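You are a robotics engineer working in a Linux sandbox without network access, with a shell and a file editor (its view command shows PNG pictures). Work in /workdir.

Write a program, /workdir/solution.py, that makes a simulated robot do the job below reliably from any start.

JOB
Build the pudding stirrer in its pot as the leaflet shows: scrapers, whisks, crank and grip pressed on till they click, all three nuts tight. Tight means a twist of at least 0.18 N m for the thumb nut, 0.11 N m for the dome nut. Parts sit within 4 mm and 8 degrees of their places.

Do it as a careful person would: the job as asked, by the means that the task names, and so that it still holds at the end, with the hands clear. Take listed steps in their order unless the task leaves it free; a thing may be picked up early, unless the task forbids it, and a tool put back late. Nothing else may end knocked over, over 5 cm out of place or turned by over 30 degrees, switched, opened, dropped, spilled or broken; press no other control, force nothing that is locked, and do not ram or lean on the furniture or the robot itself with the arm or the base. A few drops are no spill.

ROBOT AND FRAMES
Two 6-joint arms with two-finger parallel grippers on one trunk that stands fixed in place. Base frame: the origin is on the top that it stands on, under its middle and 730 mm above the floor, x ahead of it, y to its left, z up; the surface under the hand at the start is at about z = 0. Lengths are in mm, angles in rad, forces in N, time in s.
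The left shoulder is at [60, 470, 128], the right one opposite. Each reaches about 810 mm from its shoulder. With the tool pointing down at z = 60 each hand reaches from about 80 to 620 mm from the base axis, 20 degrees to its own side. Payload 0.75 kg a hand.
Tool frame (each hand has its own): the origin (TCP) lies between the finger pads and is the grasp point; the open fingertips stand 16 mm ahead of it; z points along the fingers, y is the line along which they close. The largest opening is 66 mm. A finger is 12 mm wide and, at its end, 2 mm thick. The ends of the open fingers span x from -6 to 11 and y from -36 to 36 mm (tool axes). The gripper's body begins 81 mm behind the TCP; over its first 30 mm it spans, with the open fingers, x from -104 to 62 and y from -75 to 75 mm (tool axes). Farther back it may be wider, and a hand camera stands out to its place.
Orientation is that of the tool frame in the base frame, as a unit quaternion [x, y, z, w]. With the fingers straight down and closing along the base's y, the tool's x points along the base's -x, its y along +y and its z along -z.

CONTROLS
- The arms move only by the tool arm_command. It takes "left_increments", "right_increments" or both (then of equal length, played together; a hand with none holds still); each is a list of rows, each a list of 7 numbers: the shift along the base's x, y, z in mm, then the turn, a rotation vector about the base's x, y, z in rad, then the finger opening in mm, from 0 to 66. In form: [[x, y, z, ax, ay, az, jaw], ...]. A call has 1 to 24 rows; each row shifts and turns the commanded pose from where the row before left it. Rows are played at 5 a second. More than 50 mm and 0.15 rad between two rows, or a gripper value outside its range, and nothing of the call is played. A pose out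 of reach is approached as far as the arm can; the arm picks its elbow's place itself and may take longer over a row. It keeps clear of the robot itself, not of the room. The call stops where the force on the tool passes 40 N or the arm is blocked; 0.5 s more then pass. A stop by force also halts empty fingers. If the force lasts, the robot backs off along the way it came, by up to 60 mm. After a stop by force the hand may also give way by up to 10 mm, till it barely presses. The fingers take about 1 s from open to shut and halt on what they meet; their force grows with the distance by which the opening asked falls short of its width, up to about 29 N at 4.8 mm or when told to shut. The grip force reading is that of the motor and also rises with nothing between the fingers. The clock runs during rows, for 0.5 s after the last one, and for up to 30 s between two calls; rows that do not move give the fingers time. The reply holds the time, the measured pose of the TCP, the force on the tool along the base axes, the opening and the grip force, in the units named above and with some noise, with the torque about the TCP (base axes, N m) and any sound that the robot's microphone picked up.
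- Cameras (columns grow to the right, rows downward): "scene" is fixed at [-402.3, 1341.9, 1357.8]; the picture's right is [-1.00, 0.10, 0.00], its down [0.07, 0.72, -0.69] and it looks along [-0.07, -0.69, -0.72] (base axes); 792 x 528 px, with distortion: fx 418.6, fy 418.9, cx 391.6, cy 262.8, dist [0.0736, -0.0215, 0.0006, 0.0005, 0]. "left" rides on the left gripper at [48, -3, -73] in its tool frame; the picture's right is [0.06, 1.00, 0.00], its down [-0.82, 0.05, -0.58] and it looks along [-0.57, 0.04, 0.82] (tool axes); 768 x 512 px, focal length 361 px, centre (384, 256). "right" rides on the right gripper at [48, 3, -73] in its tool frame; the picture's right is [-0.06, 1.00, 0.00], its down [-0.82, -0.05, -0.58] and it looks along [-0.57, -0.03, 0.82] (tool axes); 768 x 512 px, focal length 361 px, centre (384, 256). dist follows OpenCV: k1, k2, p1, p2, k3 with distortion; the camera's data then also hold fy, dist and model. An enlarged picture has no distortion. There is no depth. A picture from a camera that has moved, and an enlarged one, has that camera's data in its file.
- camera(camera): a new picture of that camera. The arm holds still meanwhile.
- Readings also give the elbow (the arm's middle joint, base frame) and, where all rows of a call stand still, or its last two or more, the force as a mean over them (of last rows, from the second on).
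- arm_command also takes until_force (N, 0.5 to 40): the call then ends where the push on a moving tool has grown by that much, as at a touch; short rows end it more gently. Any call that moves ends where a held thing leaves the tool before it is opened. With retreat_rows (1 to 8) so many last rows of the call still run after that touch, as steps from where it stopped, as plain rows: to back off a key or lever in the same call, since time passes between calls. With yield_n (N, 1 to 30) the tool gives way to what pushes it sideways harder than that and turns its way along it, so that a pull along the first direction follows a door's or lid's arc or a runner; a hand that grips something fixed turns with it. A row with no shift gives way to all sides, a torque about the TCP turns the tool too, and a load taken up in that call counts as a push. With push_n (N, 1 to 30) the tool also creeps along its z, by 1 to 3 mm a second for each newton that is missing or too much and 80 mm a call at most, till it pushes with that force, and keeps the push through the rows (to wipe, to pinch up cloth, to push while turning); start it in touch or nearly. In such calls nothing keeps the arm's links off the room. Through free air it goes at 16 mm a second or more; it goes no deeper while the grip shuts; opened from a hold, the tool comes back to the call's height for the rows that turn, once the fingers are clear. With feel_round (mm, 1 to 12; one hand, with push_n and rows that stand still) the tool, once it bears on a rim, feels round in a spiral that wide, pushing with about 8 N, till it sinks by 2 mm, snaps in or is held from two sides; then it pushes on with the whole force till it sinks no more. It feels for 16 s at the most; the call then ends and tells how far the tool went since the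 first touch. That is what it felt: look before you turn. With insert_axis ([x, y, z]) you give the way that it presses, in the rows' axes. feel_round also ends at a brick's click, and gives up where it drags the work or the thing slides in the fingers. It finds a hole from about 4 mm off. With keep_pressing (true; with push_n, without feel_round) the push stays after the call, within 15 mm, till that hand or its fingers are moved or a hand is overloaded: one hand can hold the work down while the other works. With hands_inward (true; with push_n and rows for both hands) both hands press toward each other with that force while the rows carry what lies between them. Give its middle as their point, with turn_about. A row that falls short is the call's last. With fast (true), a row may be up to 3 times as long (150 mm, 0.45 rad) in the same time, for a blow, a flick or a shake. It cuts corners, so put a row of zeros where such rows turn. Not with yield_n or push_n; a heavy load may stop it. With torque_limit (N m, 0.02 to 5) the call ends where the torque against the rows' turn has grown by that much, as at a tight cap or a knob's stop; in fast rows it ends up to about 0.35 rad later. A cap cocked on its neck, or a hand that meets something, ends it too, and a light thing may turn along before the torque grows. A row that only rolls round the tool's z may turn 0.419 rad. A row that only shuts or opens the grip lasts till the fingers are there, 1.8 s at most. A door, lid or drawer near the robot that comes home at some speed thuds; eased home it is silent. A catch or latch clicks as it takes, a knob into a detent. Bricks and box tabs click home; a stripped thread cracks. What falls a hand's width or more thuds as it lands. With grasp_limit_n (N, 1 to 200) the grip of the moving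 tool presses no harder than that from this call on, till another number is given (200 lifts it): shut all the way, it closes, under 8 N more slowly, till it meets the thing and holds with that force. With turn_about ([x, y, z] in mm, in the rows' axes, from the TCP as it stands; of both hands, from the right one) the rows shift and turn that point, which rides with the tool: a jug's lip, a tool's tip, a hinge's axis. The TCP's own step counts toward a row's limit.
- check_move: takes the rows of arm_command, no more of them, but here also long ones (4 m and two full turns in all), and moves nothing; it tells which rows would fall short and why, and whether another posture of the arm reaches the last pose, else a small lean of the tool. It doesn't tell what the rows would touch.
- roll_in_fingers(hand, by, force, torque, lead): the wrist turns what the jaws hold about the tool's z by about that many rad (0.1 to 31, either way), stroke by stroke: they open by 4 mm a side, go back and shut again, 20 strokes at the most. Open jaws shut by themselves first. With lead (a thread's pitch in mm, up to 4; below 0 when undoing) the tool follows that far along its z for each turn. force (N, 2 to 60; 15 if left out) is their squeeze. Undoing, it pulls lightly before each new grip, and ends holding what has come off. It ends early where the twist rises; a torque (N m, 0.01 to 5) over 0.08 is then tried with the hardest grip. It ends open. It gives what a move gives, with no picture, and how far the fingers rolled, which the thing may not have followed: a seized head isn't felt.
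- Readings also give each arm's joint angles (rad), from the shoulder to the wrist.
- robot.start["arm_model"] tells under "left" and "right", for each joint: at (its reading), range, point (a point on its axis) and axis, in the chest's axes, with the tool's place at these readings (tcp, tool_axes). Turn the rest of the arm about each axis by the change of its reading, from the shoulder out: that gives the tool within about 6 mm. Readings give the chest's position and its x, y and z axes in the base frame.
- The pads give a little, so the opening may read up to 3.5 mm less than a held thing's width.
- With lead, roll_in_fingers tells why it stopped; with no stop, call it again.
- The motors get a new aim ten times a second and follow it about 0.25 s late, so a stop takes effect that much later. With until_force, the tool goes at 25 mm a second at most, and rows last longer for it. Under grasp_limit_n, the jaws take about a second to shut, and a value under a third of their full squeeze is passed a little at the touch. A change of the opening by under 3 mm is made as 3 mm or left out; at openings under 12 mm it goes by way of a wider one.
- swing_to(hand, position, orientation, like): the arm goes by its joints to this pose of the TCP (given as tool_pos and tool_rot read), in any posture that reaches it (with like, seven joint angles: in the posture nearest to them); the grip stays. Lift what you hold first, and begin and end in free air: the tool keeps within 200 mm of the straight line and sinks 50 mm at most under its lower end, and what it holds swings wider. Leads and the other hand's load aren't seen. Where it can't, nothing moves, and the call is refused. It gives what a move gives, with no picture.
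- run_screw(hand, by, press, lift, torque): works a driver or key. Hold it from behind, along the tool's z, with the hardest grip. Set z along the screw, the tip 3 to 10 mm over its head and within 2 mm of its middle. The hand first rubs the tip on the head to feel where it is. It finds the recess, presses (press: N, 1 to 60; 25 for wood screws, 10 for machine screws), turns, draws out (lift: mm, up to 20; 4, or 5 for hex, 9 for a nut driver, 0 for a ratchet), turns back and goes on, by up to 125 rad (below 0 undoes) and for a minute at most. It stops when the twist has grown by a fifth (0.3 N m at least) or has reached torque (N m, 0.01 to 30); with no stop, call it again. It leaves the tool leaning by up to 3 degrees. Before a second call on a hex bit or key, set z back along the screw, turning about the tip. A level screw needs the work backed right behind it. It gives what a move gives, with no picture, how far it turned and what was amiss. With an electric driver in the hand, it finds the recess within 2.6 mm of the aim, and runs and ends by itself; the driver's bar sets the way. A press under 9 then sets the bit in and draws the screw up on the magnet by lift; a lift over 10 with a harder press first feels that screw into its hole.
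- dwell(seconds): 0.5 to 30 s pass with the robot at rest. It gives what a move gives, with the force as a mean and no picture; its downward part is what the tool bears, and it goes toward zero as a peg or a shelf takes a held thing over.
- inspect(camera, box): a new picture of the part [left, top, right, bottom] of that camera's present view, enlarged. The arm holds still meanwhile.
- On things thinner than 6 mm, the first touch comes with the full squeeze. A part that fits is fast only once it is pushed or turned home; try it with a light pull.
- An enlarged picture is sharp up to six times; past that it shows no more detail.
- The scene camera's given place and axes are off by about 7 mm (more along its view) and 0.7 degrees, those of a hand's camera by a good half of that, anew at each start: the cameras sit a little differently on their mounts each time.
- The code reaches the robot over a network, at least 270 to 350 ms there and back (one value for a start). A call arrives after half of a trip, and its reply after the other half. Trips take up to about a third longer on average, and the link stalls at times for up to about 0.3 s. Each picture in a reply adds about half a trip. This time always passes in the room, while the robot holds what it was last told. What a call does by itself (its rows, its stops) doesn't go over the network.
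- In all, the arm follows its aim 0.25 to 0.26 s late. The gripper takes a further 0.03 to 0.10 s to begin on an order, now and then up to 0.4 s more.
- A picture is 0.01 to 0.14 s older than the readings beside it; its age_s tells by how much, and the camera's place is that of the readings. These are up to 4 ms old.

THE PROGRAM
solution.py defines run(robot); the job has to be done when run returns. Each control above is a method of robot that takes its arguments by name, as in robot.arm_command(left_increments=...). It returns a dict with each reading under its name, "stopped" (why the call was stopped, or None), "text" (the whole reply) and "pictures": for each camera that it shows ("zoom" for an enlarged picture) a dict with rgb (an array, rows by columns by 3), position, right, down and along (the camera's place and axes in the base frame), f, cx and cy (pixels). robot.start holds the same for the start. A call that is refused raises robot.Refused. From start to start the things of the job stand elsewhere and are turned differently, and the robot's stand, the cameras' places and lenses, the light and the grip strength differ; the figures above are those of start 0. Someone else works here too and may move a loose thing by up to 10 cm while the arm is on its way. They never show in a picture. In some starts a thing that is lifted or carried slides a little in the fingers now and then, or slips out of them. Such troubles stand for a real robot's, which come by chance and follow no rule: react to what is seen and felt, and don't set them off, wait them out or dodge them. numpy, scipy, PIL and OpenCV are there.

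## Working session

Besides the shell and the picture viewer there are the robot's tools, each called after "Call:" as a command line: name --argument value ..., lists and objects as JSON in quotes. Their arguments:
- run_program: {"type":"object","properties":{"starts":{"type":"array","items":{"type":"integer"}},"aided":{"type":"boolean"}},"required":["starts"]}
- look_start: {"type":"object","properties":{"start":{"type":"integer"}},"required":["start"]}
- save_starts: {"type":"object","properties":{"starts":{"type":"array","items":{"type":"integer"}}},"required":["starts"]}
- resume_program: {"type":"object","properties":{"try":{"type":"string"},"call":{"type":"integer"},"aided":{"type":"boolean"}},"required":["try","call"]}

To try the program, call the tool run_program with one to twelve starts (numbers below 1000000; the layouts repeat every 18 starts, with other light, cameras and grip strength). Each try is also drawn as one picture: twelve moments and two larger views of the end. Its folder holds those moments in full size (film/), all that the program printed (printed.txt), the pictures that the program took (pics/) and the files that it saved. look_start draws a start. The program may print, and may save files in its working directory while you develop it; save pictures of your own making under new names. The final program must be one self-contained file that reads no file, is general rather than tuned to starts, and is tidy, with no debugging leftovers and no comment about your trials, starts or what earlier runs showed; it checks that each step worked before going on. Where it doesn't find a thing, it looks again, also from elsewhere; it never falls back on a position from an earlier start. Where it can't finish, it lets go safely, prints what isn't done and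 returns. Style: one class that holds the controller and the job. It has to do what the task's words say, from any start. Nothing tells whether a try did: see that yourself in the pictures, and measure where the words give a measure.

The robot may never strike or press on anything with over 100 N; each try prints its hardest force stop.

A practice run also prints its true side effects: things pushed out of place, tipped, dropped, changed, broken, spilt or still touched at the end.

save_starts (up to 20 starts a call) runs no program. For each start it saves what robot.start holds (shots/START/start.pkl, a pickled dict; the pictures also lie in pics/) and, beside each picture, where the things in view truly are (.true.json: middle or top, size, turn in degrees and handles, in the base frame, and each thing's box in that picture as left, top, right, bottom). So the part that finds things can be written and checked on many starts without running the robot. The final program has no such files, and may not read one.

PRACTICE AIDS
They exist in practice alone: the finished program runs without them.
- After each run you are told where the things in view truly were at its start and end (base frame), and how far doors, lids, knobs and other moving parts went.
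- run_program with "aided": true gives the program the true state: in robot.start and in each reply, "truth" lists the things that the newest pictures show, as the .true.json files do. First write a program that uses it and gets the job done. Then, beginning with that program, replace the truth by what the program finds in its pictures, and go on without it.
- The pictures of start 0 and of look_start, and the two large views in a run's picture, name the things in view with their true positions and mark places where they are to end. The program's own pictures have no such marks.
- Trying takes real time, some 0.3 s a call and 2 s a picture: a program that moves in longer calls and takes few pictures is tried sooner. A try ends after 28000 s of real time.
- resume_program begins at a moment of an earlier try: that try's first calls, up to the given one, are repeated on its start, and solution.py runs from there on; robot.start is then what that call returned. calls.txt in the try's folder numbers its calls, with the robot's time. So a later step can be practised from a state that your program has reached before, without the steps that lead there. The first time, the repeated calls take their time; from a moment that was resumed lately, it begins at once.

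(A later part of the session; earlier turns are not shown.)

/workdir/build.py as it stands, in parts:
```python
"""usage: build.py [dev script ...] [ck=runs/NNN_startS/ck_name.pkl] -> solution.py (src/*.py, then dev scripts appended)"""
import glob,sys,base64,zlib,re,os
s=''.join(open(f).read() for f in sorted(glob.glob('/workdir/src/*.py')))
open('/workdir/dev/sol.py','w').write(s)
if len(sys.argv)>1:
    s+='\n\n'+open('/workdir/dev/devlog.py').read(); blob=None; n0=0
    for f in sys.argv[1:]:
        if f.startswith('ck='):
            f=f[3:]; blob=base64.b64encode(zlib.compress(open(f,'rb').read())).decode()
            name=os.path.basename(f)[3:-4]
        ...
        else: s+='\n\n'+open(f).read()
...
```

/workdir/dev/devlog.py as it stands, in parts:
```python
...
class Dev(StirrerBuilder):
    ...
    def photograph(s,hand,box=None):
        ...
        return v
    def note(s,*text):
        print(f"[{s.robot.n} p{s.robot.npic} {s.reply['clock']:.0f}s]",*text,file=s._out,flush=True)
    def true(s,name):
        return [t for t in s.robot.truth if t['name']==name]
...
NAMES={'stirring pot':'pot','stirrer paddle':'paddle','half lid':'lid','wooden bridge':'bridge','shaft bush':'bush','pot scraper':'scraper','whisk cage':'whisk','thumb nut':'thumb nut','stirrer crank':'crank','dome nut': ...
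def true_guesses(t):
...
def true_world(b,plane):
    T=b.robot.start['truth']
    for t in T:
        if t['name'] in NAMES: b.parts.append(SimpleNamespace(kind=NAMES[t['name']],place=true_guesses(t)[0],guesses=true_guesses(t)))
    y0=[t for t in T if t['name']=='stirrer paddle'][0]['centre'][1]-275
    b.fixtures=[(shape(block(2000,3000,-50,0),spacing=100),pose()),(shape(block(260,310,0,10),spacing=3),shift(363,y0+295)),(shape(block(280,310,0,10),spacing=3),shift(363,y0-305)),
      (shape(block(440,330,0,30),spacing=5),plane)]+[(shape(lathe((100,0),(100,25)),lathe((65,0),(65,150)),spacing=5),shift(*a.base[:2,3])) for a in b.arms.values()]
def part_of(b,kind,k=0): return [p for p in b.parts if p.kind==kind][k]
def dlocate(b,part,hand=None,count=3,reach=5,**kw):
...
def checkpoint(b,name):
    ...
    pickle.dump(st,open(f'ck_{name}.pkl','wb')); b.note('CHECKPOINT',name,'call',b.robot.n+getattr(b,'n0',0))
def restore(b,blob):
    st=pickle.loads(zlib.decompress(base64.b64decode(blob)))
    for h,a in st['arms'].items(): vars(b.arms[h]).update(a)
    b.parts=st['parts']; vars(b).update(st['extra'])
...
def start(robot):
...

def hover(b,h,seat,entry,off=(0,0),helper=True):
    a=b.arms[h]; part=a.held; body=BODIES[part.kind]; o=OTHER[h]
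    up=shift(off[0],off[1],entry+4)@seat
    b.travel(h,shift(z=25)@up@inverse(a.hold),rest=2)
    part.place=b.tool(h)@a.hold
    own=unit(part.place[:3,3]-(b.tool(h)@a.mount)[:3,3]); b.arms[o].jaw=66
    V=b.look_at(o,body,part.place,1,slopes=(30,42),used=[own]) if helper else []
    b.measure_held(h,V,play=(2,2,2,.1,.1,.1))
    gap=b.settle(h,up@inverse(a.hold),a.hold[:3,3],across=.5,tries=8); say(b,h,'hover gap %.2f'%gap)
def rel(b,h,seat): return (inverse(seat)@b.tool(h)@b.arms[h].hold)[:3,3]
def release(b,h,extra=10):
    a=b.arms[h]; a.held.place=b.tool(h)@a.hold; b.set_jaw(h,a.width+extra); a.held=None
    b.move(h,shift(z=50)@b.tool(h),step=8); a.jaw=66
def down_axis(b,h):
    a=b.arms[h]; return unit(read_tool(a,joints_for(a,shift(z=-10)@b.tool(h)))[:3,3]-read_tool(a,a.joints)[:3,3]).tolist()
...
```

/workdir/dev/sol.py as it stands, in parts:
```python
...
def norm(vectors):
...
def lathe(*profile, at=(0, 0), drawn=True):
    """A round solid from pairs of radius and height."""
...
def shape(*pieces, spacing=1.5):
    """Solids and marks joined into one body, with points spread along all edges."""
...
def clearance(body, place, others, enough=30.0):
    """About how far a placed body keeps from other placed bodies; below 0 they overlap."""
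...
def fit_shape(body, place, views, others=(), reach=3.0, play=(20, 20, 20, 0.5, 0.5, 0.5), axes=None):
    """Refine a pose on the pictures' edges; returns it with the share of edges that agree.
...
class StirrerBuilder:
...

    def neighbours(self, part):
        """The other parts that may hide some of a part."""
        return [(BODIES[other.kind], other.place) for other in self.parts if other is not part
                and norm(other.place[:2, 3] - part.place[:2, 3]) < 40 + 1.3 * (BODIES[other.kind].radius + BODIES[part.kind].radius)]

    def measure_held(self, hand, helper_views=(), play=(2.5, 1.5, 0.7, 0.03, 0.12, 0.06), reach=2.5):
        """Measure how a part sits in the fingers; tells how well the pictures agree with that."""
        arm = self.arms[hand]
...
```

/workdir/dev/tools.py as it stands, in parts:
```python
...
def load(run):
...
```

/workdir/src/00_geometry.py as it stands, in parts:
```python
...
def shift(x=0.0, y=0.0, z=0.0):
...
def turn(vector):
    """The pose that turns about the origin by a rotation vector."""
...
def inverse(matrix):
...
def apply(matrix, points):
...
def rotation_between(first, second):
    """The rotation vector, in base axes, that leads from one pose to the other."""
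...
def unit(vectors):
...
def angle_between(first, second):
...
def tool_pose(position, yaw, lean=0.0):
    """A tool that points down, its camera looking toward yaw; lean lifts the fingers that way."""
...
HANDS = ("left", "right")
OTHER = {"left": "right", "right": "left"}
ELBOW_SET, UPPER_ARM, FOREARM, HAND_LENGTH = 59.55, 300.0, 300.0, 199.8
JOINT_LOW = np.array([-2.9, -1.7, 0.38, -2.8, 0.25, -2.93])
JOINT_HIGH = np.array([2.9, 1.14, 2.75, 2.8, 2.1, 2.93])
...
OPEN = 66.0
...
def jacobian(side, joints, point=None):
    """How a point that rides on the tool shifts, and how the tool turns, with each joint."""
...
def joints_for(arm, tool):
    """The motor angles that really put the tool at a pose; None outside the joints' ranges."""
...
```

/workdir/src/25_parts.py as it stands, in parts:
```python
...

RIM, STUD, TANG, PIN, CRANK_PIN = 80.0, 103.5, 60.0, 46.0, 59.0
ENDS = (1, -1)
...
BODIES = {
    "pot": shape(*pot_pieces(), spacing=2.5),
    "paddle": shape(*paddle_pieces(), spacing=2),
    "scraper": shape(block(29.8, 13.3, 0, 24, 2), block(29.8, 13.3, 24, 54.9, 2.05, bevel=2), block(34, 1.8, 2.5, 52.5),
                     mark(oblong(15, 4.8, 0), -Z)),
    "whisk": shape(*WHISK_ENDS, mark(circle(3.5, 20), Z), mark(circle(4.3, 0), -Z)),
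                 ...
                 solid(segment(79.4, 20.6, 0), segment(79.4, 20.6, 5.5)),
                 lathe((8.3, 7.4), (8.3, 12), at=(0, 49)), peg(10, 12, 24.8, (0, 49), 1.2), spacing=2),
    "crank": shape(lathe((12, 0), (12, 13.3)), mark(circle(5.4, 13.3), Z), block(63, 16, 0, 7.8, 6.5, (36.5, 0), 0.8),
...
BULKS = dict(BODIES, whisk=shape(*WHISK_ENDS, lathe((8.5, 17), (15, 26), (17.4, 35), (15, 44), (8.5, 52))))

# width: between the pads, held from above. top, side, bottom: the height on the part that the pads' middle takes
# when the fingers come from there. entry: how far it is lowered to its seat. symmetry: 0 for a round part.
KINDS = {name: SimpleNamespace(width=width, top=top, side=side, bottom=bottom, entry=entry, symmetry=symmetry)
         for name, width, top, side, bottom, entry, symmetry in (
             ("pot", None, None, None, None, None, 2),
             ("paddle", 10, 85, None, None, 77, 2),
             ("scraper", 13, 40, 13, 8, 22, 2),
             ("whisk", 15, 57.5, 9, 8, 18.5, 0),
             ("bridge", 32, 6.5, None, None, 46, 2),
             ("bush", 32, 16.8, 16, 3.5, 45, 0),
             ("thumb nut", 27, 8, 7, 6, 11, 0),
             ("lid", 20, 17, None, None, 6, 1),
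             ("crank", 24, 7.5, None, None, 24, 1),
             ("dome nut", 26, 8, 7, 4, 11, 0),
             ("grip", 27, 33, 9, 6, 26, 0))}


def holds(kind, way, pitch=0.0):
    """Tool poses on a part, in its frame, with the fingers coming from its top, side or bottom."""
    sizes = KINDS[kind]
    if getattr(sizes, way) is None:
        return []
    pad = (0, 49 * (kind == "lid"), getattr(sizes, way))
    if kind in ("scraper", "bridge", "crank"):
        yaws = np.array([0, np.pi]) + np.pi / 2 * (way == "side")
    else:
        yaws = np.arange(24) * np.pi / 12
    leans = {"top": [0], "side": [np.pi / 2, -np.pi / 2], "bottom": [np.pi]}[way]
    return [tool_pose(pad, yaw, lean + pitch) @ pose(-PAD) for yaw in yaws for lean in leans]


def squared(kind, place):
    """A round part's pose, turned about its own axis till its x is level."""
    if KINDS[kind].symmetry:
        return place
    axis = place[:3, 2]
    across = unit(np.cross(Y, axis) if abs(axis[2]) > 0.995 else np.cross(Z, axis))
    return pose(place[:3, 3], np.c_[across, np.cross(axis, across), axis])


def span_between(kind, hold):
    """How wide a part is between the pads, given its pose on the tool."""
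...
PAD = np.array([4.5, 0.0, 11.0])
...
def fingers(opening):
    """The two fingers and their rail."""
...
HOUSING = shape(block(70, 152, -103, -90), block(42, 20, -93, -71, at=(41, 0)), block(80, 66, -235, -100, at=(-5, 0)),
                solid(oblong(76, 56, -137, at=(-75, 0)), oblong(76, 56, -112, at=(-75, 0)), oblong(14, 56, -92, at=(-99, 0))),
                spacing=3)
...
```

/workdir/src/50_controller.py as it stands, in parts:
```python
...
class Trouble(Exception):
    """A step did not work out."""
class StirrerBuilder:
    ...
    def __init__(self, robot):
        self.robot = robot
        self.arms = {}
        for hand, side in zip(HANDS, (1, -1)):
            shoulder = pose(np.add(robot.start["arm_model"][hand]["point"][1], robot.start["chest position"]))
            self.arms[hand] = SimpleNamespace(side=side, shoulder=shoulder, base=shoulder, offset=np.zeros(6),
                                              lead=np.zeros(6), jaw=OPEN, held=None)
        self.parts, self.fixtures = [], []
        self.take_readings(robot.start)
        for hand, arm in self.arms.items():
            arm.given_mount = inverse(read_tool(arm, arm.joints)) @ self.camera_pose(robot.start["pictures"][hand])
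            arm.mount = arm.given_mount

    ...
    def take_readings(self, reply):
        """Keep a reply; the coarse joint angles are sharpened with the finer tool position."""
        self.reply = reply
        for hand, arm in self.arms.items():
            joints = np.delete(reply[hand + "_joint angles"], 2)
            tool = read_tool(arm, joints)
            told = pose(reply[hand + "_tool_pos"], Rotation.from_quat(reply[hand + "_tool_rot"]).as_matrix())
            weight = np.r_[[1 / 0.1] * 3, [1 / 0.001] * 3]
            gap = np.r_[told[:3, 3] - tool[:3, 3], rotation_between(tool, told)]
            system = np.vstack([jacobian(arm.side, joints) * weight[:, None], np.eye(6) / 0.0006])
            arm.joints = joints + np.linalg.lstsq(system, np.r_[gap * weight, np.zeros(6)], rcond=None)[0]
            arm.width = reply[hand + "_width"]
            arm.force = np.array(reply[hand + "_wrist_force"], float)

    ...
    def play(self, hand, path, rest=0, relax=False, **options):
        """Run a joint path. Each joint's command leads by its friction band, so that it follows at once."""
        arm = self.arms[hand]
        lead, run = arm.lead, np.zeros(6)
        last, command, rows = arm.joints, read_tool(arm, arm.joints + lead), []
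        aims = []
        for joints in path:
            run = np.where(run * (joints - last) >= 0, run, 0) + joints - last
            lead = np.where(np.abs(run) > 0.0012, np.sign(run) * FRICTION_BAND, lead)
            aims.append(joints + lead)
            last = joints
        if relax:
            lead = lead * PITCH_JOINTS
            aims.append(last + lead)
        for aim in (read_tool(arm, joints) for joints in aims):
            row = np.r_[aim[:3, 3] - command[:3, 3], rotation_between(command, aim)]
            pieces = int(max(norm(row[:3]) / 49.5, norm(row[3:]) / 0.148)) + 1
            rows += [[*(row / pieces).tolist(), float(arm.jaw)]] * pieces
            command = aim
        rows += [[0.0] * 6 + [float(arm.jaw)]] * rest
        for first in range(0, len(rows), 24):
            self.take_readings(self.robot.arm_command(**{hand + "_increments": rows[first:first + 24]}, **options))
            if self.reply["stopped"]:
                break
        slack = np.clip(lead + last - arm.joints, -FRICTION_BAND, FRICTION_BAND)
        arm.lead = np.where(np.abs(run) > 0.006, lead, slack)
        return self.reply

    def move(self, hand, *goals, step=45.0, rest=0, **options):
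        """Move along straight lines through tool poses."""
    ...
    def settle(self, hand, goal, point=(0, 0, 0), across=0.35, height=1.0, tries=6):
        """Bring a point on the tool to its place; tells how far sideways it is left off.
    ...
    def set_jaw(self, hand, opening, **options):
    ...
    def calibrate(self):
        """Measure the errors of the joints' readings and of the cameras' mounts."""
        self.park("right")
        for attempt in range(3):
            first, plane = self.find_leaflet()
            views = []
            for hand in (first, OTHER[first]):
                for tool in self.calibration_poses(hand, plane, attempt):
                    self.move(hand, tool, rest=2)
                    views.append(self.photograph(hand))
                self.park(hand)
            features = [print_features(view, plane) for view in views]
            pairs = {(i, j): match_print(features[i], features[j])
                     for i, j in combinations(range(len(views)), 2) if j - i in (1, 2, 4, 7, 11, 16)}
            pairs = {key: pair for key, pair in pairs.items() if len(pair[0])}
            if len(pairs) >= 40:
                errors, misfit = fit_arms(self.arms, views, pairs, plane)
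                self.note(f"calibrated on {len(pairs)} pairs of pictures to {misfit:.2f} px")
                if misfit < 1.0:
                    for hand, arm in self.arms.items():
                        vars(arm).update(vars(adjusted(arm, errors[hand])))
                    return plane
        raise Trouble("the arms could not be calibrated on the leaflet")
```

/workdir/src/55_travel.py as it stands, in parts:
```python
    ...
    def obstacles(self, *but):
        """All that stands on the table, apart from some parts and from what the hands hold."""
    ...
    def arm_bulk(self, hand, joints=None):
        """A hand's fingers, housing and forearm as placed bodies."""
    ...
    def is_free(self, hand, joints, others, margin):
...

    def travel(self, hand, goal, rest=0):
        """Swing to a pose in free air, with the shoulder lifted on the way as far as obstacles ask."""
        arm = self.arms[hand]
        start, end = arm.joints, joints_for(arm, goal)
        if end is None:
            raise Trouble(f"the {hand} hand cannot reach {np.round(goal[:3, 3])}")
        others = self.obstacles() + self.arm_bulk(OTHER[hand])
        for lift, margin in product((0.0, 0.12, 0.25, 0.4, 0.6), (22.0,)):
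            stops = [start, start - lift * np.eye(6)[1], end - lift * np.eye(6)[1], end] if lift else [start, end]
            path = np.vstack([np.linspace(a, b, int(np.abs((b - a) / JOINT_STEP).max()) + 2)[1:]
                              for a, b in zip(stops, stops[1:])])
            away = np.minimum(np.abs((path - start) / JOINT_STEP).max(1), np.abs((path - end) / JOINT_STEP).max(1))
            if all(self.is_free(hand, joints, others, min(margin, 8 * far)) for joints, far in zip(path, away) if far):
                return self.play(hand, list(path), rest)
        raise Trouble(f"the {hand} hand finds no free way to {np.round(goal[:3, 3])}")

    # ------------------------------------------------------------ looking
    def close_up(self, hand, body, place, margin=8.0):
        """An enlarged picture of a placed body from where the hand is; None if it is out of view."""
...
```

View /workdir/pics/m.png

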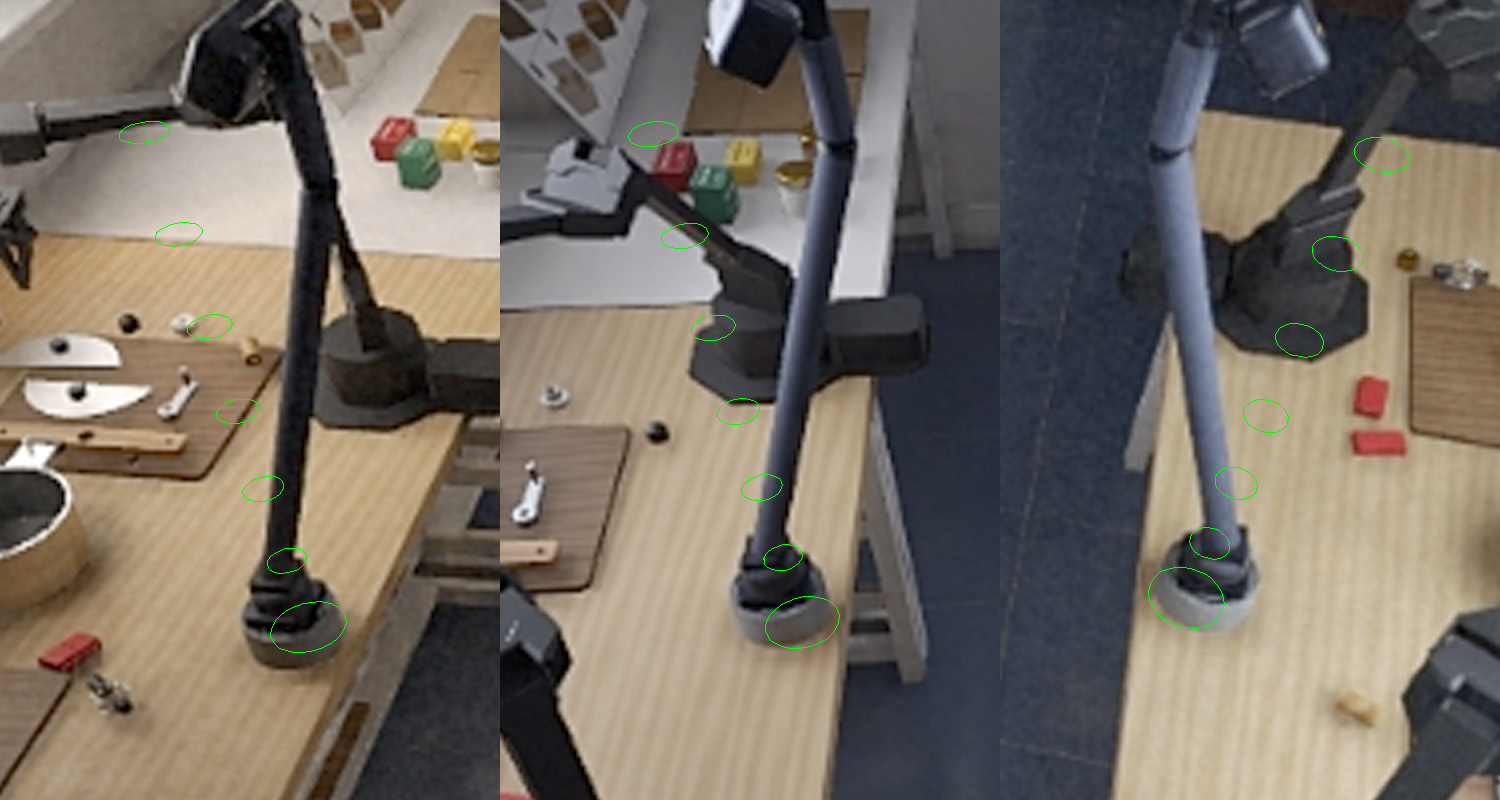

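```bash
cd /workdir && cat > dev/t20.py <<'E'
import json,numpy as np,cv2
np.set_printoptions(precision=0,suppress=True)
def ray(s,px):
    c=json.load(open(f'/workdir/shots/{s}/pics/000_scene.json'))
    R=np.c_[c['right'],c['down'],c['along']]; K=np.array([[c['f'],0,c['cx']],[0,c.get('fy',c['f']),c['cy']],[0,0,1]])
    u,v=(cv2.projectPoints((np.array([[0,0,250.]])-c['position'])@R,np.zeros(3),np.zeros(3),K,np.array(c['dist']))[0][0,0]*4).astype(int)
    top=max(v-450,0); p=np.array([u-250+px[0],top+px[1]*(v+350-top)/800])/4
    n=cv2.undistortPoints(p[None,None],K,np.array(c['dist']))[0,0]; d=R@[*n,1]; return np.array(c['position']),d/np.linalg.norm(d)
for name,a,b in (('head',(232,62),(283,45)),('knee',(318,188),(173,153)),('foot',(292,625),(213,585)),('polefoot',(283,560),(220,535))):
    A=np.zeros((3,3));g=np.zeros(3)
    for o,d in (ray(2,a),ray(7,b)): M=np.eye(3)-np.outer(d,d); A+=M; g+=M@o
    print(name,np.linalg.solve(A,g))
E
python3 dev/t20.py
```

```text
head [-97.   6. 674.]
knee [-147.   12.  564.]
foot [18. 11. 13.]
polefoot [  4.   6. 107.]
```

```bash
cd /workdir
python3 - <<'E'
s=open('src/00_geometry.py').read()
s=s.replace("JOINT_LOW = np.array([-2.9, -1.7, 0.38,","JOINT_LOW = np.array([-2.9, -1.7, 0.45,")
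open('src/00_geometry.py','w').write(s)
s=open('src/25_parts.py').read()
a=s.index("# width: between the pads"); z=s.index("def holds(")
s=s[:a]+'''# width: between the pads, held from above. top, side, bottom: the height on the part that the pads' middle takes
# when the fingers come from there. clear: how far over its seat it is carried. entry: how far over its seat it meets
# its peg or rim. symmetry: 0 for a round part.
KINDS = {name: SimpleNamespace(width=width, top=top, side=side, bottom=bottom, clear=clear, entry=entry, symmetry=symmetry)
         for name, width, top, side, bottom, clear, entry, symmetry in (
             ("pot", None, None, None, None, None, None, 2),
             ("paddle", 10, 85, None, None, 90, 77, 2),
             ("scraper", 13, 40, 13, 8, 78, 22, 2),
             ("whisk", 15, 57.5, 9, 8, 78, 18.5, 0),
             ("bridge", 32, 6.5, None, None, 58, 23, 2),
             ("bush", 32, 16.8, 16, 3.5, 62, 46, 0),
             ("thumb nut", 27, 8, 7, 6, 35, 11, 0),
             ("lid", 20, 17, None, None, 45, 6, 1),
             ("crank", 24, 7.5, None, None, 45, 25, 1),
             ("dome nut", 26, 8, 7, 4, 35, 12, 0),
             ("grip", 27, 33, 9, 6, 48, 26, 0))}


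'''+s[z:]
s=s.replace('''def squared(kind, place):''','''def turned(kind, seats):
    """Seats, each in all the turns that look alike for this kind of part."""
    count = KINDS[kind].symmetry or 16
    return [seat @ turn(2 * np.pi * k / count * Z) for seat in seats for k in range(count)]


def squared(kind, place):''')
open('src/25_parts.py','w').write(s)

s=open('src/50_controller.py').read()
s=s.replace("""        arm.lead = np.where(np.abs(run) > 0.006, lead, slack)
""","""        arm.lead = np.zeros(6) if self.reply["stopped"] else np.where(np.abs(run) > 0.006, lead, slack)
""")
s=s.replace("""        self.reply = reply
""","""        self.reply = reply
        self.clicked |= any(line.startswith("heard") and ("snap" in line or "click" in line)
                            for line in reply["text"].splitlines())
""")
s=s.replace("self.parts, self.fixtures = [], []","self.parts, self.fixtures, self.clicked = [], [], False")
s=s.replace("lead=np.zeros(6), jaw=OPEN, held=None)","lead=np.zeros(6), jaw=OPEN, held=None, parked=False)")
s=s.replace("""        lead, run = arm.lead, np.zeros(6)
""","""        lead, run, arm.parked = arm.lead, np.zeros(6), False
""")
open('src/50_controller.py','w').write(s)

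s=open('src/55_travel.py').read()
s=s.replace('''    def travel(self, hand, goal, rest=0):''','''    def travel(self, hand, goal, rest=0, alone=True):''')
s=s.replace('''        raise Trouble(f"the {hand} hand finds no free way to {np.round(goal[:3, 3])}")
''','''        if alone and not self.arms[OTHER[hand]].parked:
            self.park(OTHER[hand])
            return self.travel(hand, goal, rest)
        raise Trouble(f"the {hand} hand finds no free way to {np.round(goal[:3, 3])}")

    def park(self, hand):
        arm = self.arms[hand]
        if not arm.parked:
            self.travel(hand, tool_pose((270, 400 * arm.side, 270), -0.3 * arm.side), alone=False)
            arm.parked = True
''')
s=s.replace('''        views = []
        for tool in self.viewpoints''','''        views = []
        if norm(self.tool(OTHER[hand])[:2, 3] - target[:2]) < 330:
            self.park(OTHER[hand])
        for tool in self.viewpoints''')
open('src/55_travel.py','w').write(s)
E
cat > src/65_handling.py <<'E'

    # ------------------------------------------------------------ taking and passing parts

    def effort(self, hand, *tools):
        """The worst strain over some tool poses; infinite if one is out of reach."""
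        postures = [joints_for(self.arms[hand], tool) for tool in tools]
        return np.inf if any(joints is None for joints in postures) else max(map(strain, postures))

    def best_seat(self, hand, part, hold, job):
        """The cost of fitting a part with this hold, and the seat, relative to its base, that costs least."""
        sizes, others, best = KINDS[part.kind], self.obstacles(part), (np.inf, None)
        if hand not in job.hands or angle_between(hold[:3, 2], -Z) > job.lean:
            return best
        tools = [(job.base.place @ seat @ inverse(hold), seat) for seat in turned(part.kind, job.seats)]
        found = [(self.effort(hand, tool, shift(z=sizes.clear) @ tool), tool, seat) for tool, seat in tools]
        for cost, tool, seat in sorted(found, key=lambda item: item[0]):
            if cost >= best[0]:
                break
            room = self.room(hand, tool, others, sizes.width + 8, enough=10)
            if room > -1 and cost + 0.15 * (10 - room) < best[0]:
                best = cost + 0.15 * (10 - room), seat
        return best

    def choose_grasp(self, part, job):
        """The hand, tool pose and opening to take a part with; best is a hold that also serves to fit it."""
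        kind, found = part.kind, []
        for way, pitch in product(("top", "side", "bottom"), (0, 0.2, -0.2, 0.45, -0.45)):
            for grasp in holds(kind, way, pitch):
                tool = part.place @ grasp
                lean = angle_between(tool[:3, 2], -Z)
                for hand in HANDS if lean < 0.75 else ():
                    cost = self.effort(hand, tool, shift(z=30) @ tool @ shift(z=-15)) + lean + 4 * abs(pitch)
                    if cost < np.inf:
                        found.append((cost, hand, tool, way))
        floor = apply(part.place, BULKS[kind].corners)[:, 2].min()
        others, best = self.obstacles(part)[1:], (np.inf, None, None, None)
        for cost, hand, tool, way in sorted(found, key=lambda item: item[0])[:120]:
            if cost >= best[0]:
                break
            span = span_between(kind, inverse(tool) @ part.place)
            sunk = floor + 2.0 - apply(tool, fingers(round(span + 16)).corners)[:, 2].min()
            tool = tool @ shift(z=-np.clip(sunk, 0, 4))
            rooms = {opening: min(self.room(hand, tool @ shift(z=-back), others, opening, enough=8) for back in (0, 20, 45))
                     for opening in (span + 20, span + 10)}
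            opening = max(rooms, key=lambda each: rooms[each] + 0.1 * each)
            cost += 0.3 * (8 - rooms[opening]) + 3 * max(-rooms[opening], 0) + max(sunk - 2, 0)
            if cost < best[0]:
                cost += min(self.best_seat(hand, part, inverse(tool) @ part.place, job)[0], 5)
            if cost < best[0]:
                best = cost, hand, tool, opening
        if best[1] is None:
            raise Trouble(f"no hand can take the {kind} where it lies")
        self.note(f"grasp cost {best[0]:.1f}")
        return best[1:]

    def measure_held(self, hand, helper_views=(), play=(2.5, 1.5, 1.0, 0.05, 0.12, 0.06), reach=2.5):
        """Measure how a part sits in the fingers; tells how well the pictures agree with that."""
        arm = self.arms[hand]
        part, body = arm.held, BODIES[arm.held.kind]
        part.place = self.tool(hand) @ arm.hold
        views = [view for view in (self.close_up(hand, body, part.place), *helper_views) if view]
        tool = views[0].tool
        part.place, score = fit_shape(body, tool @ arm.hold, views, self.neighbours(part), reach, play, tool)
        change = inverse(tool) @ part.place
        self.note(f"held {part.kind} {[v.index for v in views]} score {score:.2f} moved {apply(change, body.middle) - apply(arm.hold, body.middle)} "
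                  f"turned {np.degrees(rotation_between(arm.hold, change))} w {arm.width}")
        arm.hold = change
        return score

    def close_on(self, hand, part):
        """Shut the fingers on a part, which centres it between them."""
        arm = self.arms[hand]
        hold = inverse(self.tool(hand)) @ part.place
        self.set_jaw(hand, 0.0)
        centre = (0, KNOB * (part.kind == "lid"), apply(inverse(hold), PAD)[2])
        arm.held, arm.hold = part, shift(y=-apply(hold, centre)[1]) @ hold

    def let_go(self, hand, extra=10.0, back=45.0):
        """Open the fingers a little and draw them off the part."""
        arm = self.arms[hand]
        tool = self.tool(hand)
        arm.held.place = tool @ arm.hold
        self.set_jaw(hand, min(arm.width + extra, OPEN))
        arm.held = None
        self.move(hand, tool @ shift(z=-back), step=10)

    def pick(self, part, job):
        hand, tool, opening = self.choose_grasp(part, job)
        arm = self.arms[hand]
        arm.jaw = opening
        self.travel(hand, tool @ shift(z=-45))
        self.move(hand, tool @ shift(z=-12), step=15)
        self.settle(hand, tool, PAD, across=1.2, height=1.2)
        self.close_on(hand, part)
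        self.move(hand, shift(z=30) @ tool @ shift(z=-15), step=10, rest=1)
        self.measure_held(hand)
        return hand

    def plan_hand_over(self, giver):
        """The giver's pose, and the other hand's hold and opening, for taking a part from its top."""
        taker, arm = OTHER[giver], self.arms[giver]
        kind, others, found = arm.held.kind, self.obstacles(), []
        opening = min(KINDS[kind].width + 18, OPEN)
        giving = [(fingers(round(arm.width)), inverse(arm.hold)), (HOUSING, inverse(arm.hold))]
        grasps = [(0.4 * (9 - self.room(taker, grasp, giving, opening, enough=9)), grasp) for grasp in holds(kind, "top")]
        grasps = [(extra, grasp) for extra, grasp in grasps if extra < min(min(extra for extra, _ in grasps) + 1, 3.6)]
        for x, yaw, lean, roll in product((280, 350), (0, 0.5, -0.5, 1, -1), (0.3, 0.6, 0.9, 1.2, 1.5), range(12)):
            tool = tool_pose((x, 0, 290), yaw - arm.side * np.pi / 2, lean) @ turn(roll * np.pi / 6 * Z)
            top = (tool @ arm.hold)[:3, 2]
            cost = self.effort(giver, tool, tool @ shift(z=-60)) if top[2] > -0.1 and top[1] * arm.side < 0 else np.inf
            for extra, grasp in grasps if cost < 3 else ():
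                goal = tool @ arm.hold @ grasp
                found.append((cost + extra - 0.3 * top[2] + self.effort(taker, goal, goal @ shift(z=-60)), tool, grasp))
        for cost, tool, grasp in sorted(found, key=lambda item: item[0])[:100]:
            ready = joints_for(self.arms[taker], tool @ arm.hold @ grasp @ shift(z=-55))
            if cost < np.inf and self.is_free(giver, joints_for(arm, tool), others, 30) and self.is_free(
                    taker, ready, others + self.arm_bulk(giver, joints_for(arm, tool)), 14):
                self.note("handover cost", cost, min(g[0] for g in grasps))
                return tool, grasp, opening
        raise Trouble(f"the {kind} cannot be passed on")

    def hand_over(self, giver):
        """Pass a part to the other hand, which takes it from its top."""
        taker, arm = OTHER[giver], self.arms[giver]
        part, body = arm.held, BODIES[arm.held.kind]
        tool, grasp, opening = self.plan_hand_over(giver)
        self.travel(giver, tool, rest=3)
        self.arms[taker].jaw = opening
        self.travel(taker, self.tool(giver) @ arm.hold @ grasp @ shift(z=-55), rest=2, alone=False)
        self.measure_held(giver, [self.close_up(taker, body, self.tool(giver) @ arm.hold)])
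        goal = part.place @ grasp
        self.move(taker, goal @ shift(z=-15), step=15)
        self.settle(taker, goal, PAD, across=1.0, height=1.0)
        self.close_on(taker, part)
        self.let_go(giver, 24, 60)
        self.measure_held(taker, [self.close_up(giver, body, self.tool(taker) @ self.arms[taker].hold)])
        return taker

    def gap(self, hand, seat):
        """How far the held part is over its seat, by the hand's readings."""
        return (inverse(seat) @ self.tool(hand) @ self.arms[hand].hold)[2, 3]

    def lower(self, hand, seat, beyond=2.0):
        """Lower the held part toward a seat until it bears; tells how far over the seat it is then."""
        gap = self.gap(hand, seat)
        for _ in range(4):
            self.move(hand, shift(z=-beyond) @ seat @ inverse(self.arms[hand].hold), step=4, until_force=8)
            before, gap = gap, self.gap(hand, seat)
            self.note(f"lower gap {gap:.1f} {self.reply['stopped']}")
            if not self.reply["stopped"] or gap > before - 1.5:
                break
        return gap

    def set_down(self, hand, job):
        """Stand a part on a free spot of the table, where the hand that is to fit it can take it from above."""
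        arm = self.arms[hand]
        part, others, found = arm.held, self.obstacles(), []
        fitter = min(job.hands, key=lambda each: norm((job.base.place @ job.seats[0] - self.arms[each].base)[:3, 3]))
        for x, y in product(range(120, 421, 25), range(-250, 251, 25)):
            reach = self.effort(fitter, *[tool_pose((x, y, z), -self.arms[fitter].side * 1.2) for z in (20, 110)])
            for spot in [shift(x, y, self.table) @ turn(k * np.pi / 4 * Z) for k in range(8)] if reach < 3 else ():
                tool = spot @ inverse(arm.hold)
                found.append((reach + self.effort(hand, tool, shift(z=45) @ tool), spot, tool))
        for cost, spot, tool in sorted(found, key=lambda item: item[0]):
            if (cost < np.inf and clearance(BULKS[part.kind], spot, others[1:], 50) >= 45
                    and self.room(hand, tool, others[1:], OPEN) >= 20):
                self.travel(hand, shift(z=45) @ tool)
                self.move(hand, shift(z=10) @ tool, step=12)
                self.lower(hand, spot, 6.0)
                return self.let_go(hand, 16)
        raise Trouble(f"there is no free spot for the {part.kind}")

    def fetch(self, part, job):
        """Get a part into a hand that can fit it, by way of the other hand or the table if need be."""
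        for _ in range(4):
            self.locate(part)
            hand = self.pick(part, job)
            if angle_between(self.arms[hand].hold[:3, 2], -Z) > 0.75:
                hand = self.hand_over(hand)
            if self.best_seat(hand, part, self.arms[hand].hold, job)[1] is not None:
                return hand
            self.set_down(hand, job)
        raise Trouble(f"the {part.kind} could not be got into a hold that serves")
E
python3 - <<'E'
s=open('/workdir/src/25_parts.py').read()
s=s.replace("RIM, STUD, TANG, PIN, CRANK_PIN = 80.0, 103.5, 60.0, 46.0, 59.0","RIM, STUD, TANG, PIN, CRANK_PIN, KNOB = 80.0, 103.5, 60.0, 46.0, 59.0, 49.0")
s=s.replace("at=(0, 49))","at=(0, KNOB))").replace("(0, 49), 1.2)","(0, KNOB), 1.2)").replace('49 * (kind == "lid")','KNOB * (kind == "lid")')
open('/workdir/src/25_parts.py','w').write(s)
s=open('/workdir/src/55_travel.py').read()
s+='''
    def neighbours(self, part):
        """The other parts that may hide some of a part."""
        body = BODIES[part.kind]
        return [(BODIES[other.kind], other.place) for other in self.parts if other is not part and
                norm((other.place - part.place)[:2, 3]) < 40 + 1.3 * (BODIES[other.kind].radius + body.radius)]
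'''
open('/workdir/src/55_travel.py','w').write(s)
E
cat > src/70_assembly.py <<'E'

    # ------------------------------------------------------------ fitting parts

    def follow(self, base):
        """Move what is fitted to a part along with it."""
        for part in self.parts:
            if part.base is base:
                part.place = base.place @ part.seat
                self.follow(part)

    def way_down(self, hand):
        """Straight down, in the axes in which the robot takes its orders."""
        arm = self.arms[hand]
        motion = np.linalg.solve(jacobian(arm.side, arm.joints + arm.offset), np.r_[-Z @ arm.base[:3, :3], 0, 0, 0])
        return unit(jacobian(arm.side, arm.joints)[:3] @ motion).tolist()

    def feel_home(self, hand, seat, force, width=3.0):
        """Feel round for the hole, then push; tells how far over its seat the part is then."""
        self.play(hand, [], 6, push_n=force, feel_round=width, insert_axis=self.way_down(hand))
        self.arms[hand].lead = np.zeros(6)
        self.note("feel", (inverse(seat) @ self.tool(hand) @ self.arms[hand].hold)[:3, 3], [l for l in self.reply["text"].splitlines() if l.startswith(("the", "heard", "stopped"))])
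        return self.gap(hand, seat)

    def hover(self, hand, seat):
        """Carry the held part to just over where it meets its seat, and measure it there."""
        arm = self.arms[hand]
        sizes = KINDS[arm.held.kind]
        self.travel(hand, shift(z=sizes.clear) @ seat @ inverse(arm.hold), rest=1)
        self.measure_held(hand, play=(2, 2, 2, 0.1, 0.1, 0.1))
        above = seat @ shift(z=sizes.entry + 4) @ inverse(arm.hold)
        if sizes.clear > sizes.entry + 20:
            self.move(hand, shift(z=12) @ above, step=8)
        self.note("hover gap", self.settle(hand, above, arm.hold[:3, 3], across=0.6, tries=8))
E
python3 - <<'E'
s=open('/workdir/dev/devlog.py').read()
s=s[:s.index("def hover(")]
s=s.replace("b.parts.append(SimpleNamespace(kind=NAMES[t['name']],","b.parts.append(SimpleNamespace(base=None,kind=NAMES[t['name']],")
s=s.replace("shift(*a.base[:2,3])) for a in b.arms.values()]\ndef drag_pot","shift(*a.base[:2,3])) for a in b.arms.values()]+[(shape(lathe((52,0),(52,110)),lathe((25,0),(25,330),at=(-35,0)),spacing=5),shift(20,5))]\n    b.table=-2\n    for p in b.parts: p.base=getattr(p,'base',None)\ndef drag_pot")
s=s.replace("    def true(s,name):","""    def locate(s,part,hand=None,**kw):
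        dlocate(s,part,hand,**kw); s.follow(part)
    def true(s,name):""")
s+='''def rel(b,h,seat): return (inverse(seat)@b.tool(h)@b.arms[h].hold)[:3,3]
def tr(b,h,*names):
    b.photograph(h); b.note('   truth',[(t['centre'],t['yaw'],t['tilt']) for n in names for t in b.true(n)])
def Job(base,seats,hands=HANDS,lean=.55): return SimpleNamespace(base=base,seats=seats,hands=hands,lean=lean)
'''
s=s.replace("def restore(b,blob):","def restore(b,blob):\n    for a in b.arms.values(): a.parked=False")
open('/workdir/dev/devlog.py','w').write(s)
E
cat > dev/r2.py <<'E'
TN={v:k for k,v in NAMES.items()}
def clip(b,part,job,force=25):
    h=b.fetch(part,job); a=b.arms[h]
    b.locate(job.base,OTHER[h],count=2,slopes=(58,70,80),reach=3); b.park(OTHER[h])
    seat=b.best_seat(h,part,a.hold,job)[1]; goal=job.base.place@seat
    b.hover(h,goal); b.clicked=False; checkpoint(b,'hover%d'%[p is part for p in b.parts].index(True))
    for k in range(3):
        b.feel_home(h,goal,force)
        if b.clicked: break
    b.let_go(h); part.base,part.seat=job.base,seat; b.follow(job.base); tr(b,h,TN[part.kind],TN[job.base.kind])
    job.seats=[s for s in job.seats if norm((s-seat)[:3,3])>5]
    b.park(h)
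def run(robot):
    b,resumed=start(robot)
    try:
        pot=part_of(b,'pot'); pad=part_of(b,'paddle')
        job=Job(pad,[shift(TANG*e,0,5) for e in ENDS])
        for k in (0,1): clip(b,part_of(b,'scraper',k),job)
        checkpoint(b,'scrapers')
        for t,p in zip(b.true('whisk cage'),[]): pass
        part_of(b,'whisk',0).guesses=true_guesses(dict(name='whisk cage',centre=[309,347,27],yaw=-7,tilt=90))
        job=Job(pad,[shift(0,PIN*e,5) for e in ENDS])
        for k in (0,1): clip(b,part_of(b,'whisk',k),job)
        checkpoint(b,'whisks')
    except Exception: b.note(traceback.format_exc())
E
python3 build.py dev/r2.py ck=runs/016_start4/ck_paddle.pkl
```

```text
resume runs/016_start4 call 122
```

Call:
resume_program --try "016_start4" --call 122 --aided true

```text
start 4: the program ran to its end; ended at 793 s after 224 calls; force stops 2, the hardest at 41 N; side effects: none; picture: runs/021_start4/film.png
truly, at the start (base frame, mm): stirring pot middle [365.0, 15.0, 52.0], turned -90.0 degrees; stirrer paddle middle [435.0, 290.0, 71.0], turned -45.0 degrees; half lid middle [418.0, -277.0, 22.0], turned 1.0 degrees; half lid middle [409.0, -420.0, 22.0], turned -36.0 degrees; wooden bridge middle [363.0, -194.0, 24.0], turned 1.0 degrees; shaft bush middle [283.0, -473.0, 11.0], turned 106.0 degrees; pot scraper middle [257.0, 437.0, 17.0], turned -4.0 degrees; whisk cage middle [290.0, 349.0, 27.0], turned 33.0 degrees; thumb nut middle [330.0, 230.0, 17.0], turned -90.0 degrees; pot scraper middle [210.0, 171.0, 14.0], turned 178.0 degrees; whisk cage middle [314.0, 475.0, 17.0], turned 62.0 degrees; thumb nut middle [151.0, 200.0, 7.0], turned -124.0 degrees; stirrer crank middle [294.0, -292.0, 27.0], turned -89.0 degrees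; dome nut middle [173.0, -413.0, 10.0], turned -164.0 degrees; wooden grip middle [115.0, -254.0, 12.0], turned -160.0 degrees; bridge board middle [364.0, -294.0, 9.0], turned -89.0 degrees
truly, at the end (base frame, mm): stirring pot middle [204.0, -5.0, 52.0], turned -88.0 degrees; stirrer paddle middle [201.0, -9.0, 66.0], turned -73.0 degrees; half lid middle [418.0, -277.0, 22.0], turned 1.0 degrees; half lid middle [409.0, -420.0, 22.0], turned -36.0 degrees; wooden bridge middle [363.0, -194.0, 24.0], turned 1.0 degrees; pot scraper middle [219.0, -66.0, 38.0], turned 107.0 degrees; thumb nut middle [330.0, 230.0, 17.0], turned -90.0 degrees; pot scraper middle [183.0, 49.0, 38.0], turned 107.0 degrees; whisk cage middle [346.0, 475.0, 17.0], turned 2.0 degrees; thumb nut middle [151.0, 200.0, 7.0], turned -124.0 degrees; dome nut middle [173.0, -413.0, 10.0], turned -164.0 degrees; wooden grip middle [115.0, -254.0, 12.0], turned -160.0 degrees; paddle board middle [365.0, 310.0, 5.0], turned -90.0 degrees; bridge board middle [364.0, -294.0, 9.0], turned -89.0 degrees
```

```bash
cd /workdir && cat $(ls -d runs/* | tail -1)/out.txt | cut -c1-330
```

```text
[7 p3 296s] locate scraper [0, 1, 2] [254.25 440.3   14.1 ] [-0.07 -1.   -0.  ] yaw -4.0 score [0.53 0.49]
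[7 p3 296s] grasp cost 20.3
[13 p4 305s] held scraper [3] score 0.79 moved [ 0.36  0.29 -0.11] turned [ 5.87  2.96 -1.14] w 30.4
[13 p4 305s] handover cost -0.1341696491695203 0.0
[19 p6 323s] held scraper [5, 4] score 0.81 moved [ 0.3   0.37 -0.58] turned [ 3.05  0.38 -0.02] w 30.4
[26 p8 332s] held scraper [7, 6] score 0.71 moved [-0.48  1.33 -1.53] turned [-0.41 -0.11  0.53] w 12.2
[31 p10 347s] locate paddle [8, 9] [201.79  -1.63  63.49] [0.01 0.   1.  ] yaw -89.6 score [0.62]
[34 p11 355s] held scraper [10] score 0.77 moved [ 0.63 -0.39  0.14] turned [ 0.07 -0.25 -0.99] w 12.2
[37 p11 361s] hover gap 0.20683901926819598
[37 p11 361s] CHECKPOINT hover6 call 159
[38 p11 366s] feel [-0.27  0.85 -0.06] ['the right tool went since the first touch: [-1.2, -1.6, -20.7]', 'heard: snap', 'stopped in row 6 (right hand): it sank and bears again, or is held from two sides; the commanded pose is now the measured one']
[41 p12 369s]    truth [([205.0, -65.0, 38.0], 90.0, 0), ([210.0, 171.0, 14.0], 178.0, 74), ([204.0, -5.0, 66.0], -90.0, 0)]
[48 p15 386s] locate scraper [12, 13, 14] [206.98 173.59  12.51] [0.04 0.96 0.28] yaw 179.2 score [0.66 0.52]
[48 p15 386s] grasp cost 17.0
[55 p16 402s] held scraper [15] score 0.77 moved [-0.14  0.31 -0.4 ] turned [-2.91  0.58  0.42] w 29.5
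[55 p16 402s] handover cost 2.2602834789741615 2.3245507810844575
[61 p18 416s] held scraper [17, 16] score 0.84 moved [-0.2  -0.46 -0.05] turned [ 0.26 -0.01  0.06] w 29.5
[73 p20 435s] held scraper [19, 18] score 0.66 moved [-1.28  0.94  0.43] turned [-0.2   0.06 -0.39] w 12.2
[78 p20 455s] lower gap -1.4 stopped in row 3 (right hand): the force on the tool changed by as much as was asked; the commanded pose now lies on the row's line, as far along as the tool got
[79 p20 456s] lower gap -1.4 stopped in row 1 (right hand): the force on the tool changed by as much as was asked; the commanded pose now lies on the row's line, as far along as the tool got
[87 p23 472s] locate scraper [20, 21, 22] [369.54  -0.36  22.44] [0.01 0.   1.  ] yaw 135.1 score [0.68]
[87 p23 472s] grasp cost 5.6
[95 p24 487s] held scraper [23] score 0.80 moved [ 0.2   0.83 -1.43] turned [-0.49 -0.17  0.2 ] w 12.2
[100 p26 503s] locate paddle [24, 25] [201.96  -1.75  63.7 ] [0.01 0.   1.  ] yaw -89.6 score [0.59]
[103 p27 513s] held scraper [26] score 0.75 moved [ 0.02  0.14 -0.5 ] turned [ 0.1  -0.19 -0.27] w 12.2
[112 p27 531s] hover gap 1.1065657270850149
[112 p27 531s] CHECKPOINT hover9 call 234
[113 p27 534s] feel [ 1.87 -1.99 -0.48] ['the right tool went since the first touch: [0.9, 1.3, -19.8]', 'heard: snap', 'stopped in row 6 (right hand): it sank and bears again, or is held from two sides; the commanded pose is now the measured one']
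[116 p28 538s]    truth [([205.0, -64.0, 38.0], 90.0, 0), ([205.0, 56.0, 38.0], 90.0, 0), ([205.0, -4.0, 66.0], -90.0, 0)]
[117 p28 544s] CHECKPOINT scrapers call 239
[124 p31 559s] locate whisk [28, 29, 30] [305.85 349.92  23.74] [-0.12 -0.99 -0.  ] yaw -7.0 score [0.78 0.35]
[124 p31 559s] grasp cost 5.4
[131 p32 572s] held whisk [31] score 0.71 moved [-0.94  0.82 -0.73] turned [ 0.15 -0.35 -0.88] w 14.8
[131 p32 572s] handover cost -0.1929567414451455 0.0
[135 p34 580s] held whisk [33, 32] score 0.67 moved [ 0.12 -0.72  0.  ] turned [ 0.34 -0.17  0.36] w 14.8
[145 p36 595s] held whisk [35, 34] score 0.61 moved [-1.27  0.63 -3.03] turned [ 0.21 -1.   -0.18] w 13.5
[150 p38 608s] locate paddle [36, 37] [202.43  -0.69  63.93] [0.01 0.   1.  ] yaw -89.6 score [0.57]
[154 p39 620s] held whisk [38] score 0.65 moved [0.66 0.35 0.21] turned [-0.55  0.79  0.27] w 13.5
[161 p39 634s] hover gap 0.5097753689342497
[161 p39 634s] CHECKPOINT hover7 call 283
[162 p39 640s] feel [ 0.36 -0.3  -2.41] ['the right tool went since the first touch: [-0.1, -2.6, -18.0]', 'heard: snap', 'stopped in row 6 (right hand): it sank and bears again, or is held from two sides; the commanded pose is now the measured one']
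[165 p40 643s]    truth [([251.0, -5.0, 41.0], 2.0, 0), ([309.0, 484.0, 17.0], 125.0, 73), ([205.0, -4.0, 66.0], -90.0, 0)]
[172 p43 660s] locate whisk [40, 41, 42] [316.22 472.17  14.88] [ 0.72 -0.7   0.05] yaw 45.3 score [0.27 0.21]
[172 p43 660s] grasp cost 5.5
[183 p44 682s] held whisk [43] score 0.05 moved [ 0.52 -0.78 -0.16] turned [-0.02  0.76 -2.15] w 0.0
[183 p44 682s] handover cost -0.18667919493441137 0.0
[188 p46 694s] held whisk [45, 44] score 0.19 moved [-3.64  0.71  0.36] turned [ 0.02 -3.13  4.29] w 0.0
[199 p48 711s] held whisk [47, 46] score 0.15 moved [ 0.   -0.48 -1.03] turned [-1.79  0.71 -0.2 ] w 0.0
[204 p50 724s] locate paddle [48, 49] [202.05  -1.57  63.52] [0.01 0.   1.  ] yaw -90.4 score [0.58]
[209 p51 739s] held whisk [50] score 0.14 moved [ 0.4  -0.05  0.22] turned [ 4.85 -3.58  0.13] w 0.0
[218 p51 758s] hover gap 0.7931957926803258
[218 p51 758s] CHECKPOINT hover10 call 340
[219 p51 764s] feel [ -7.53  -1.09 -38.8 ] ['the right tool went since the first touch: [5.6, 0.7, -9.3]', 'stopped in row 6 (right hand): it sank and bears again, or is held from two sides; the commanded pose is now the measured one']
[220 p51 769s] feel [-16.39  -7.02 -56.65] ['the right tool went since the first touch: [2.3, 3.3, -11.9]', 'stopped in row 6 (right hand): it sank and bears again, or is held from two sides; the commanded pose is now the measured one']
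[221 p51 786s] feel [-16.67  -8.93 -56.16] ['the right tool went since the first touch: [-0.8, -3.1, 0.0]']
[224 p52 792s]    truth [([245.0, 5.0, 41.0], 20.0, 0), ([346.0, 475.0, 17.0], 2.0, 90), ([201.0, -9.0, 66.0], -73.0, 0)]
[224 p52 792s] Traceback (most recent call last):
  File "solution.py", line 1263, in run
    for k in (0,1): clip(b,part_of(b,'whisk',k),job)
                    ~~~~^^^^^^^^^^^^^^^^^^^^^^^^^^^^
  File "solution.py", line 1252, in clip
    b.park(h)
    ~~~~~~^^^
  File "solution.py", line 863, in park
    self.travel(hand, tool_pose((270, 400 * arm.side, 270), -0.3 * arm.side), alone=False)
    ~~~~~~~~~~~^^^^^^^^^^^^^^^^^^^^^^^^^^^^^^^^^^^^^^^^^^^^^^^^^^^^^^^^^^^^^^^^^^^^^^^^^^^
  File "solution.py", line 858, in travel
    raise Trouble(f"the {hand} hand finds no free way to {np.round(goal[:3, 3])}")
<run_path>.Trouble: the right hand finds no free way to [ 270. -400.  270.]
```

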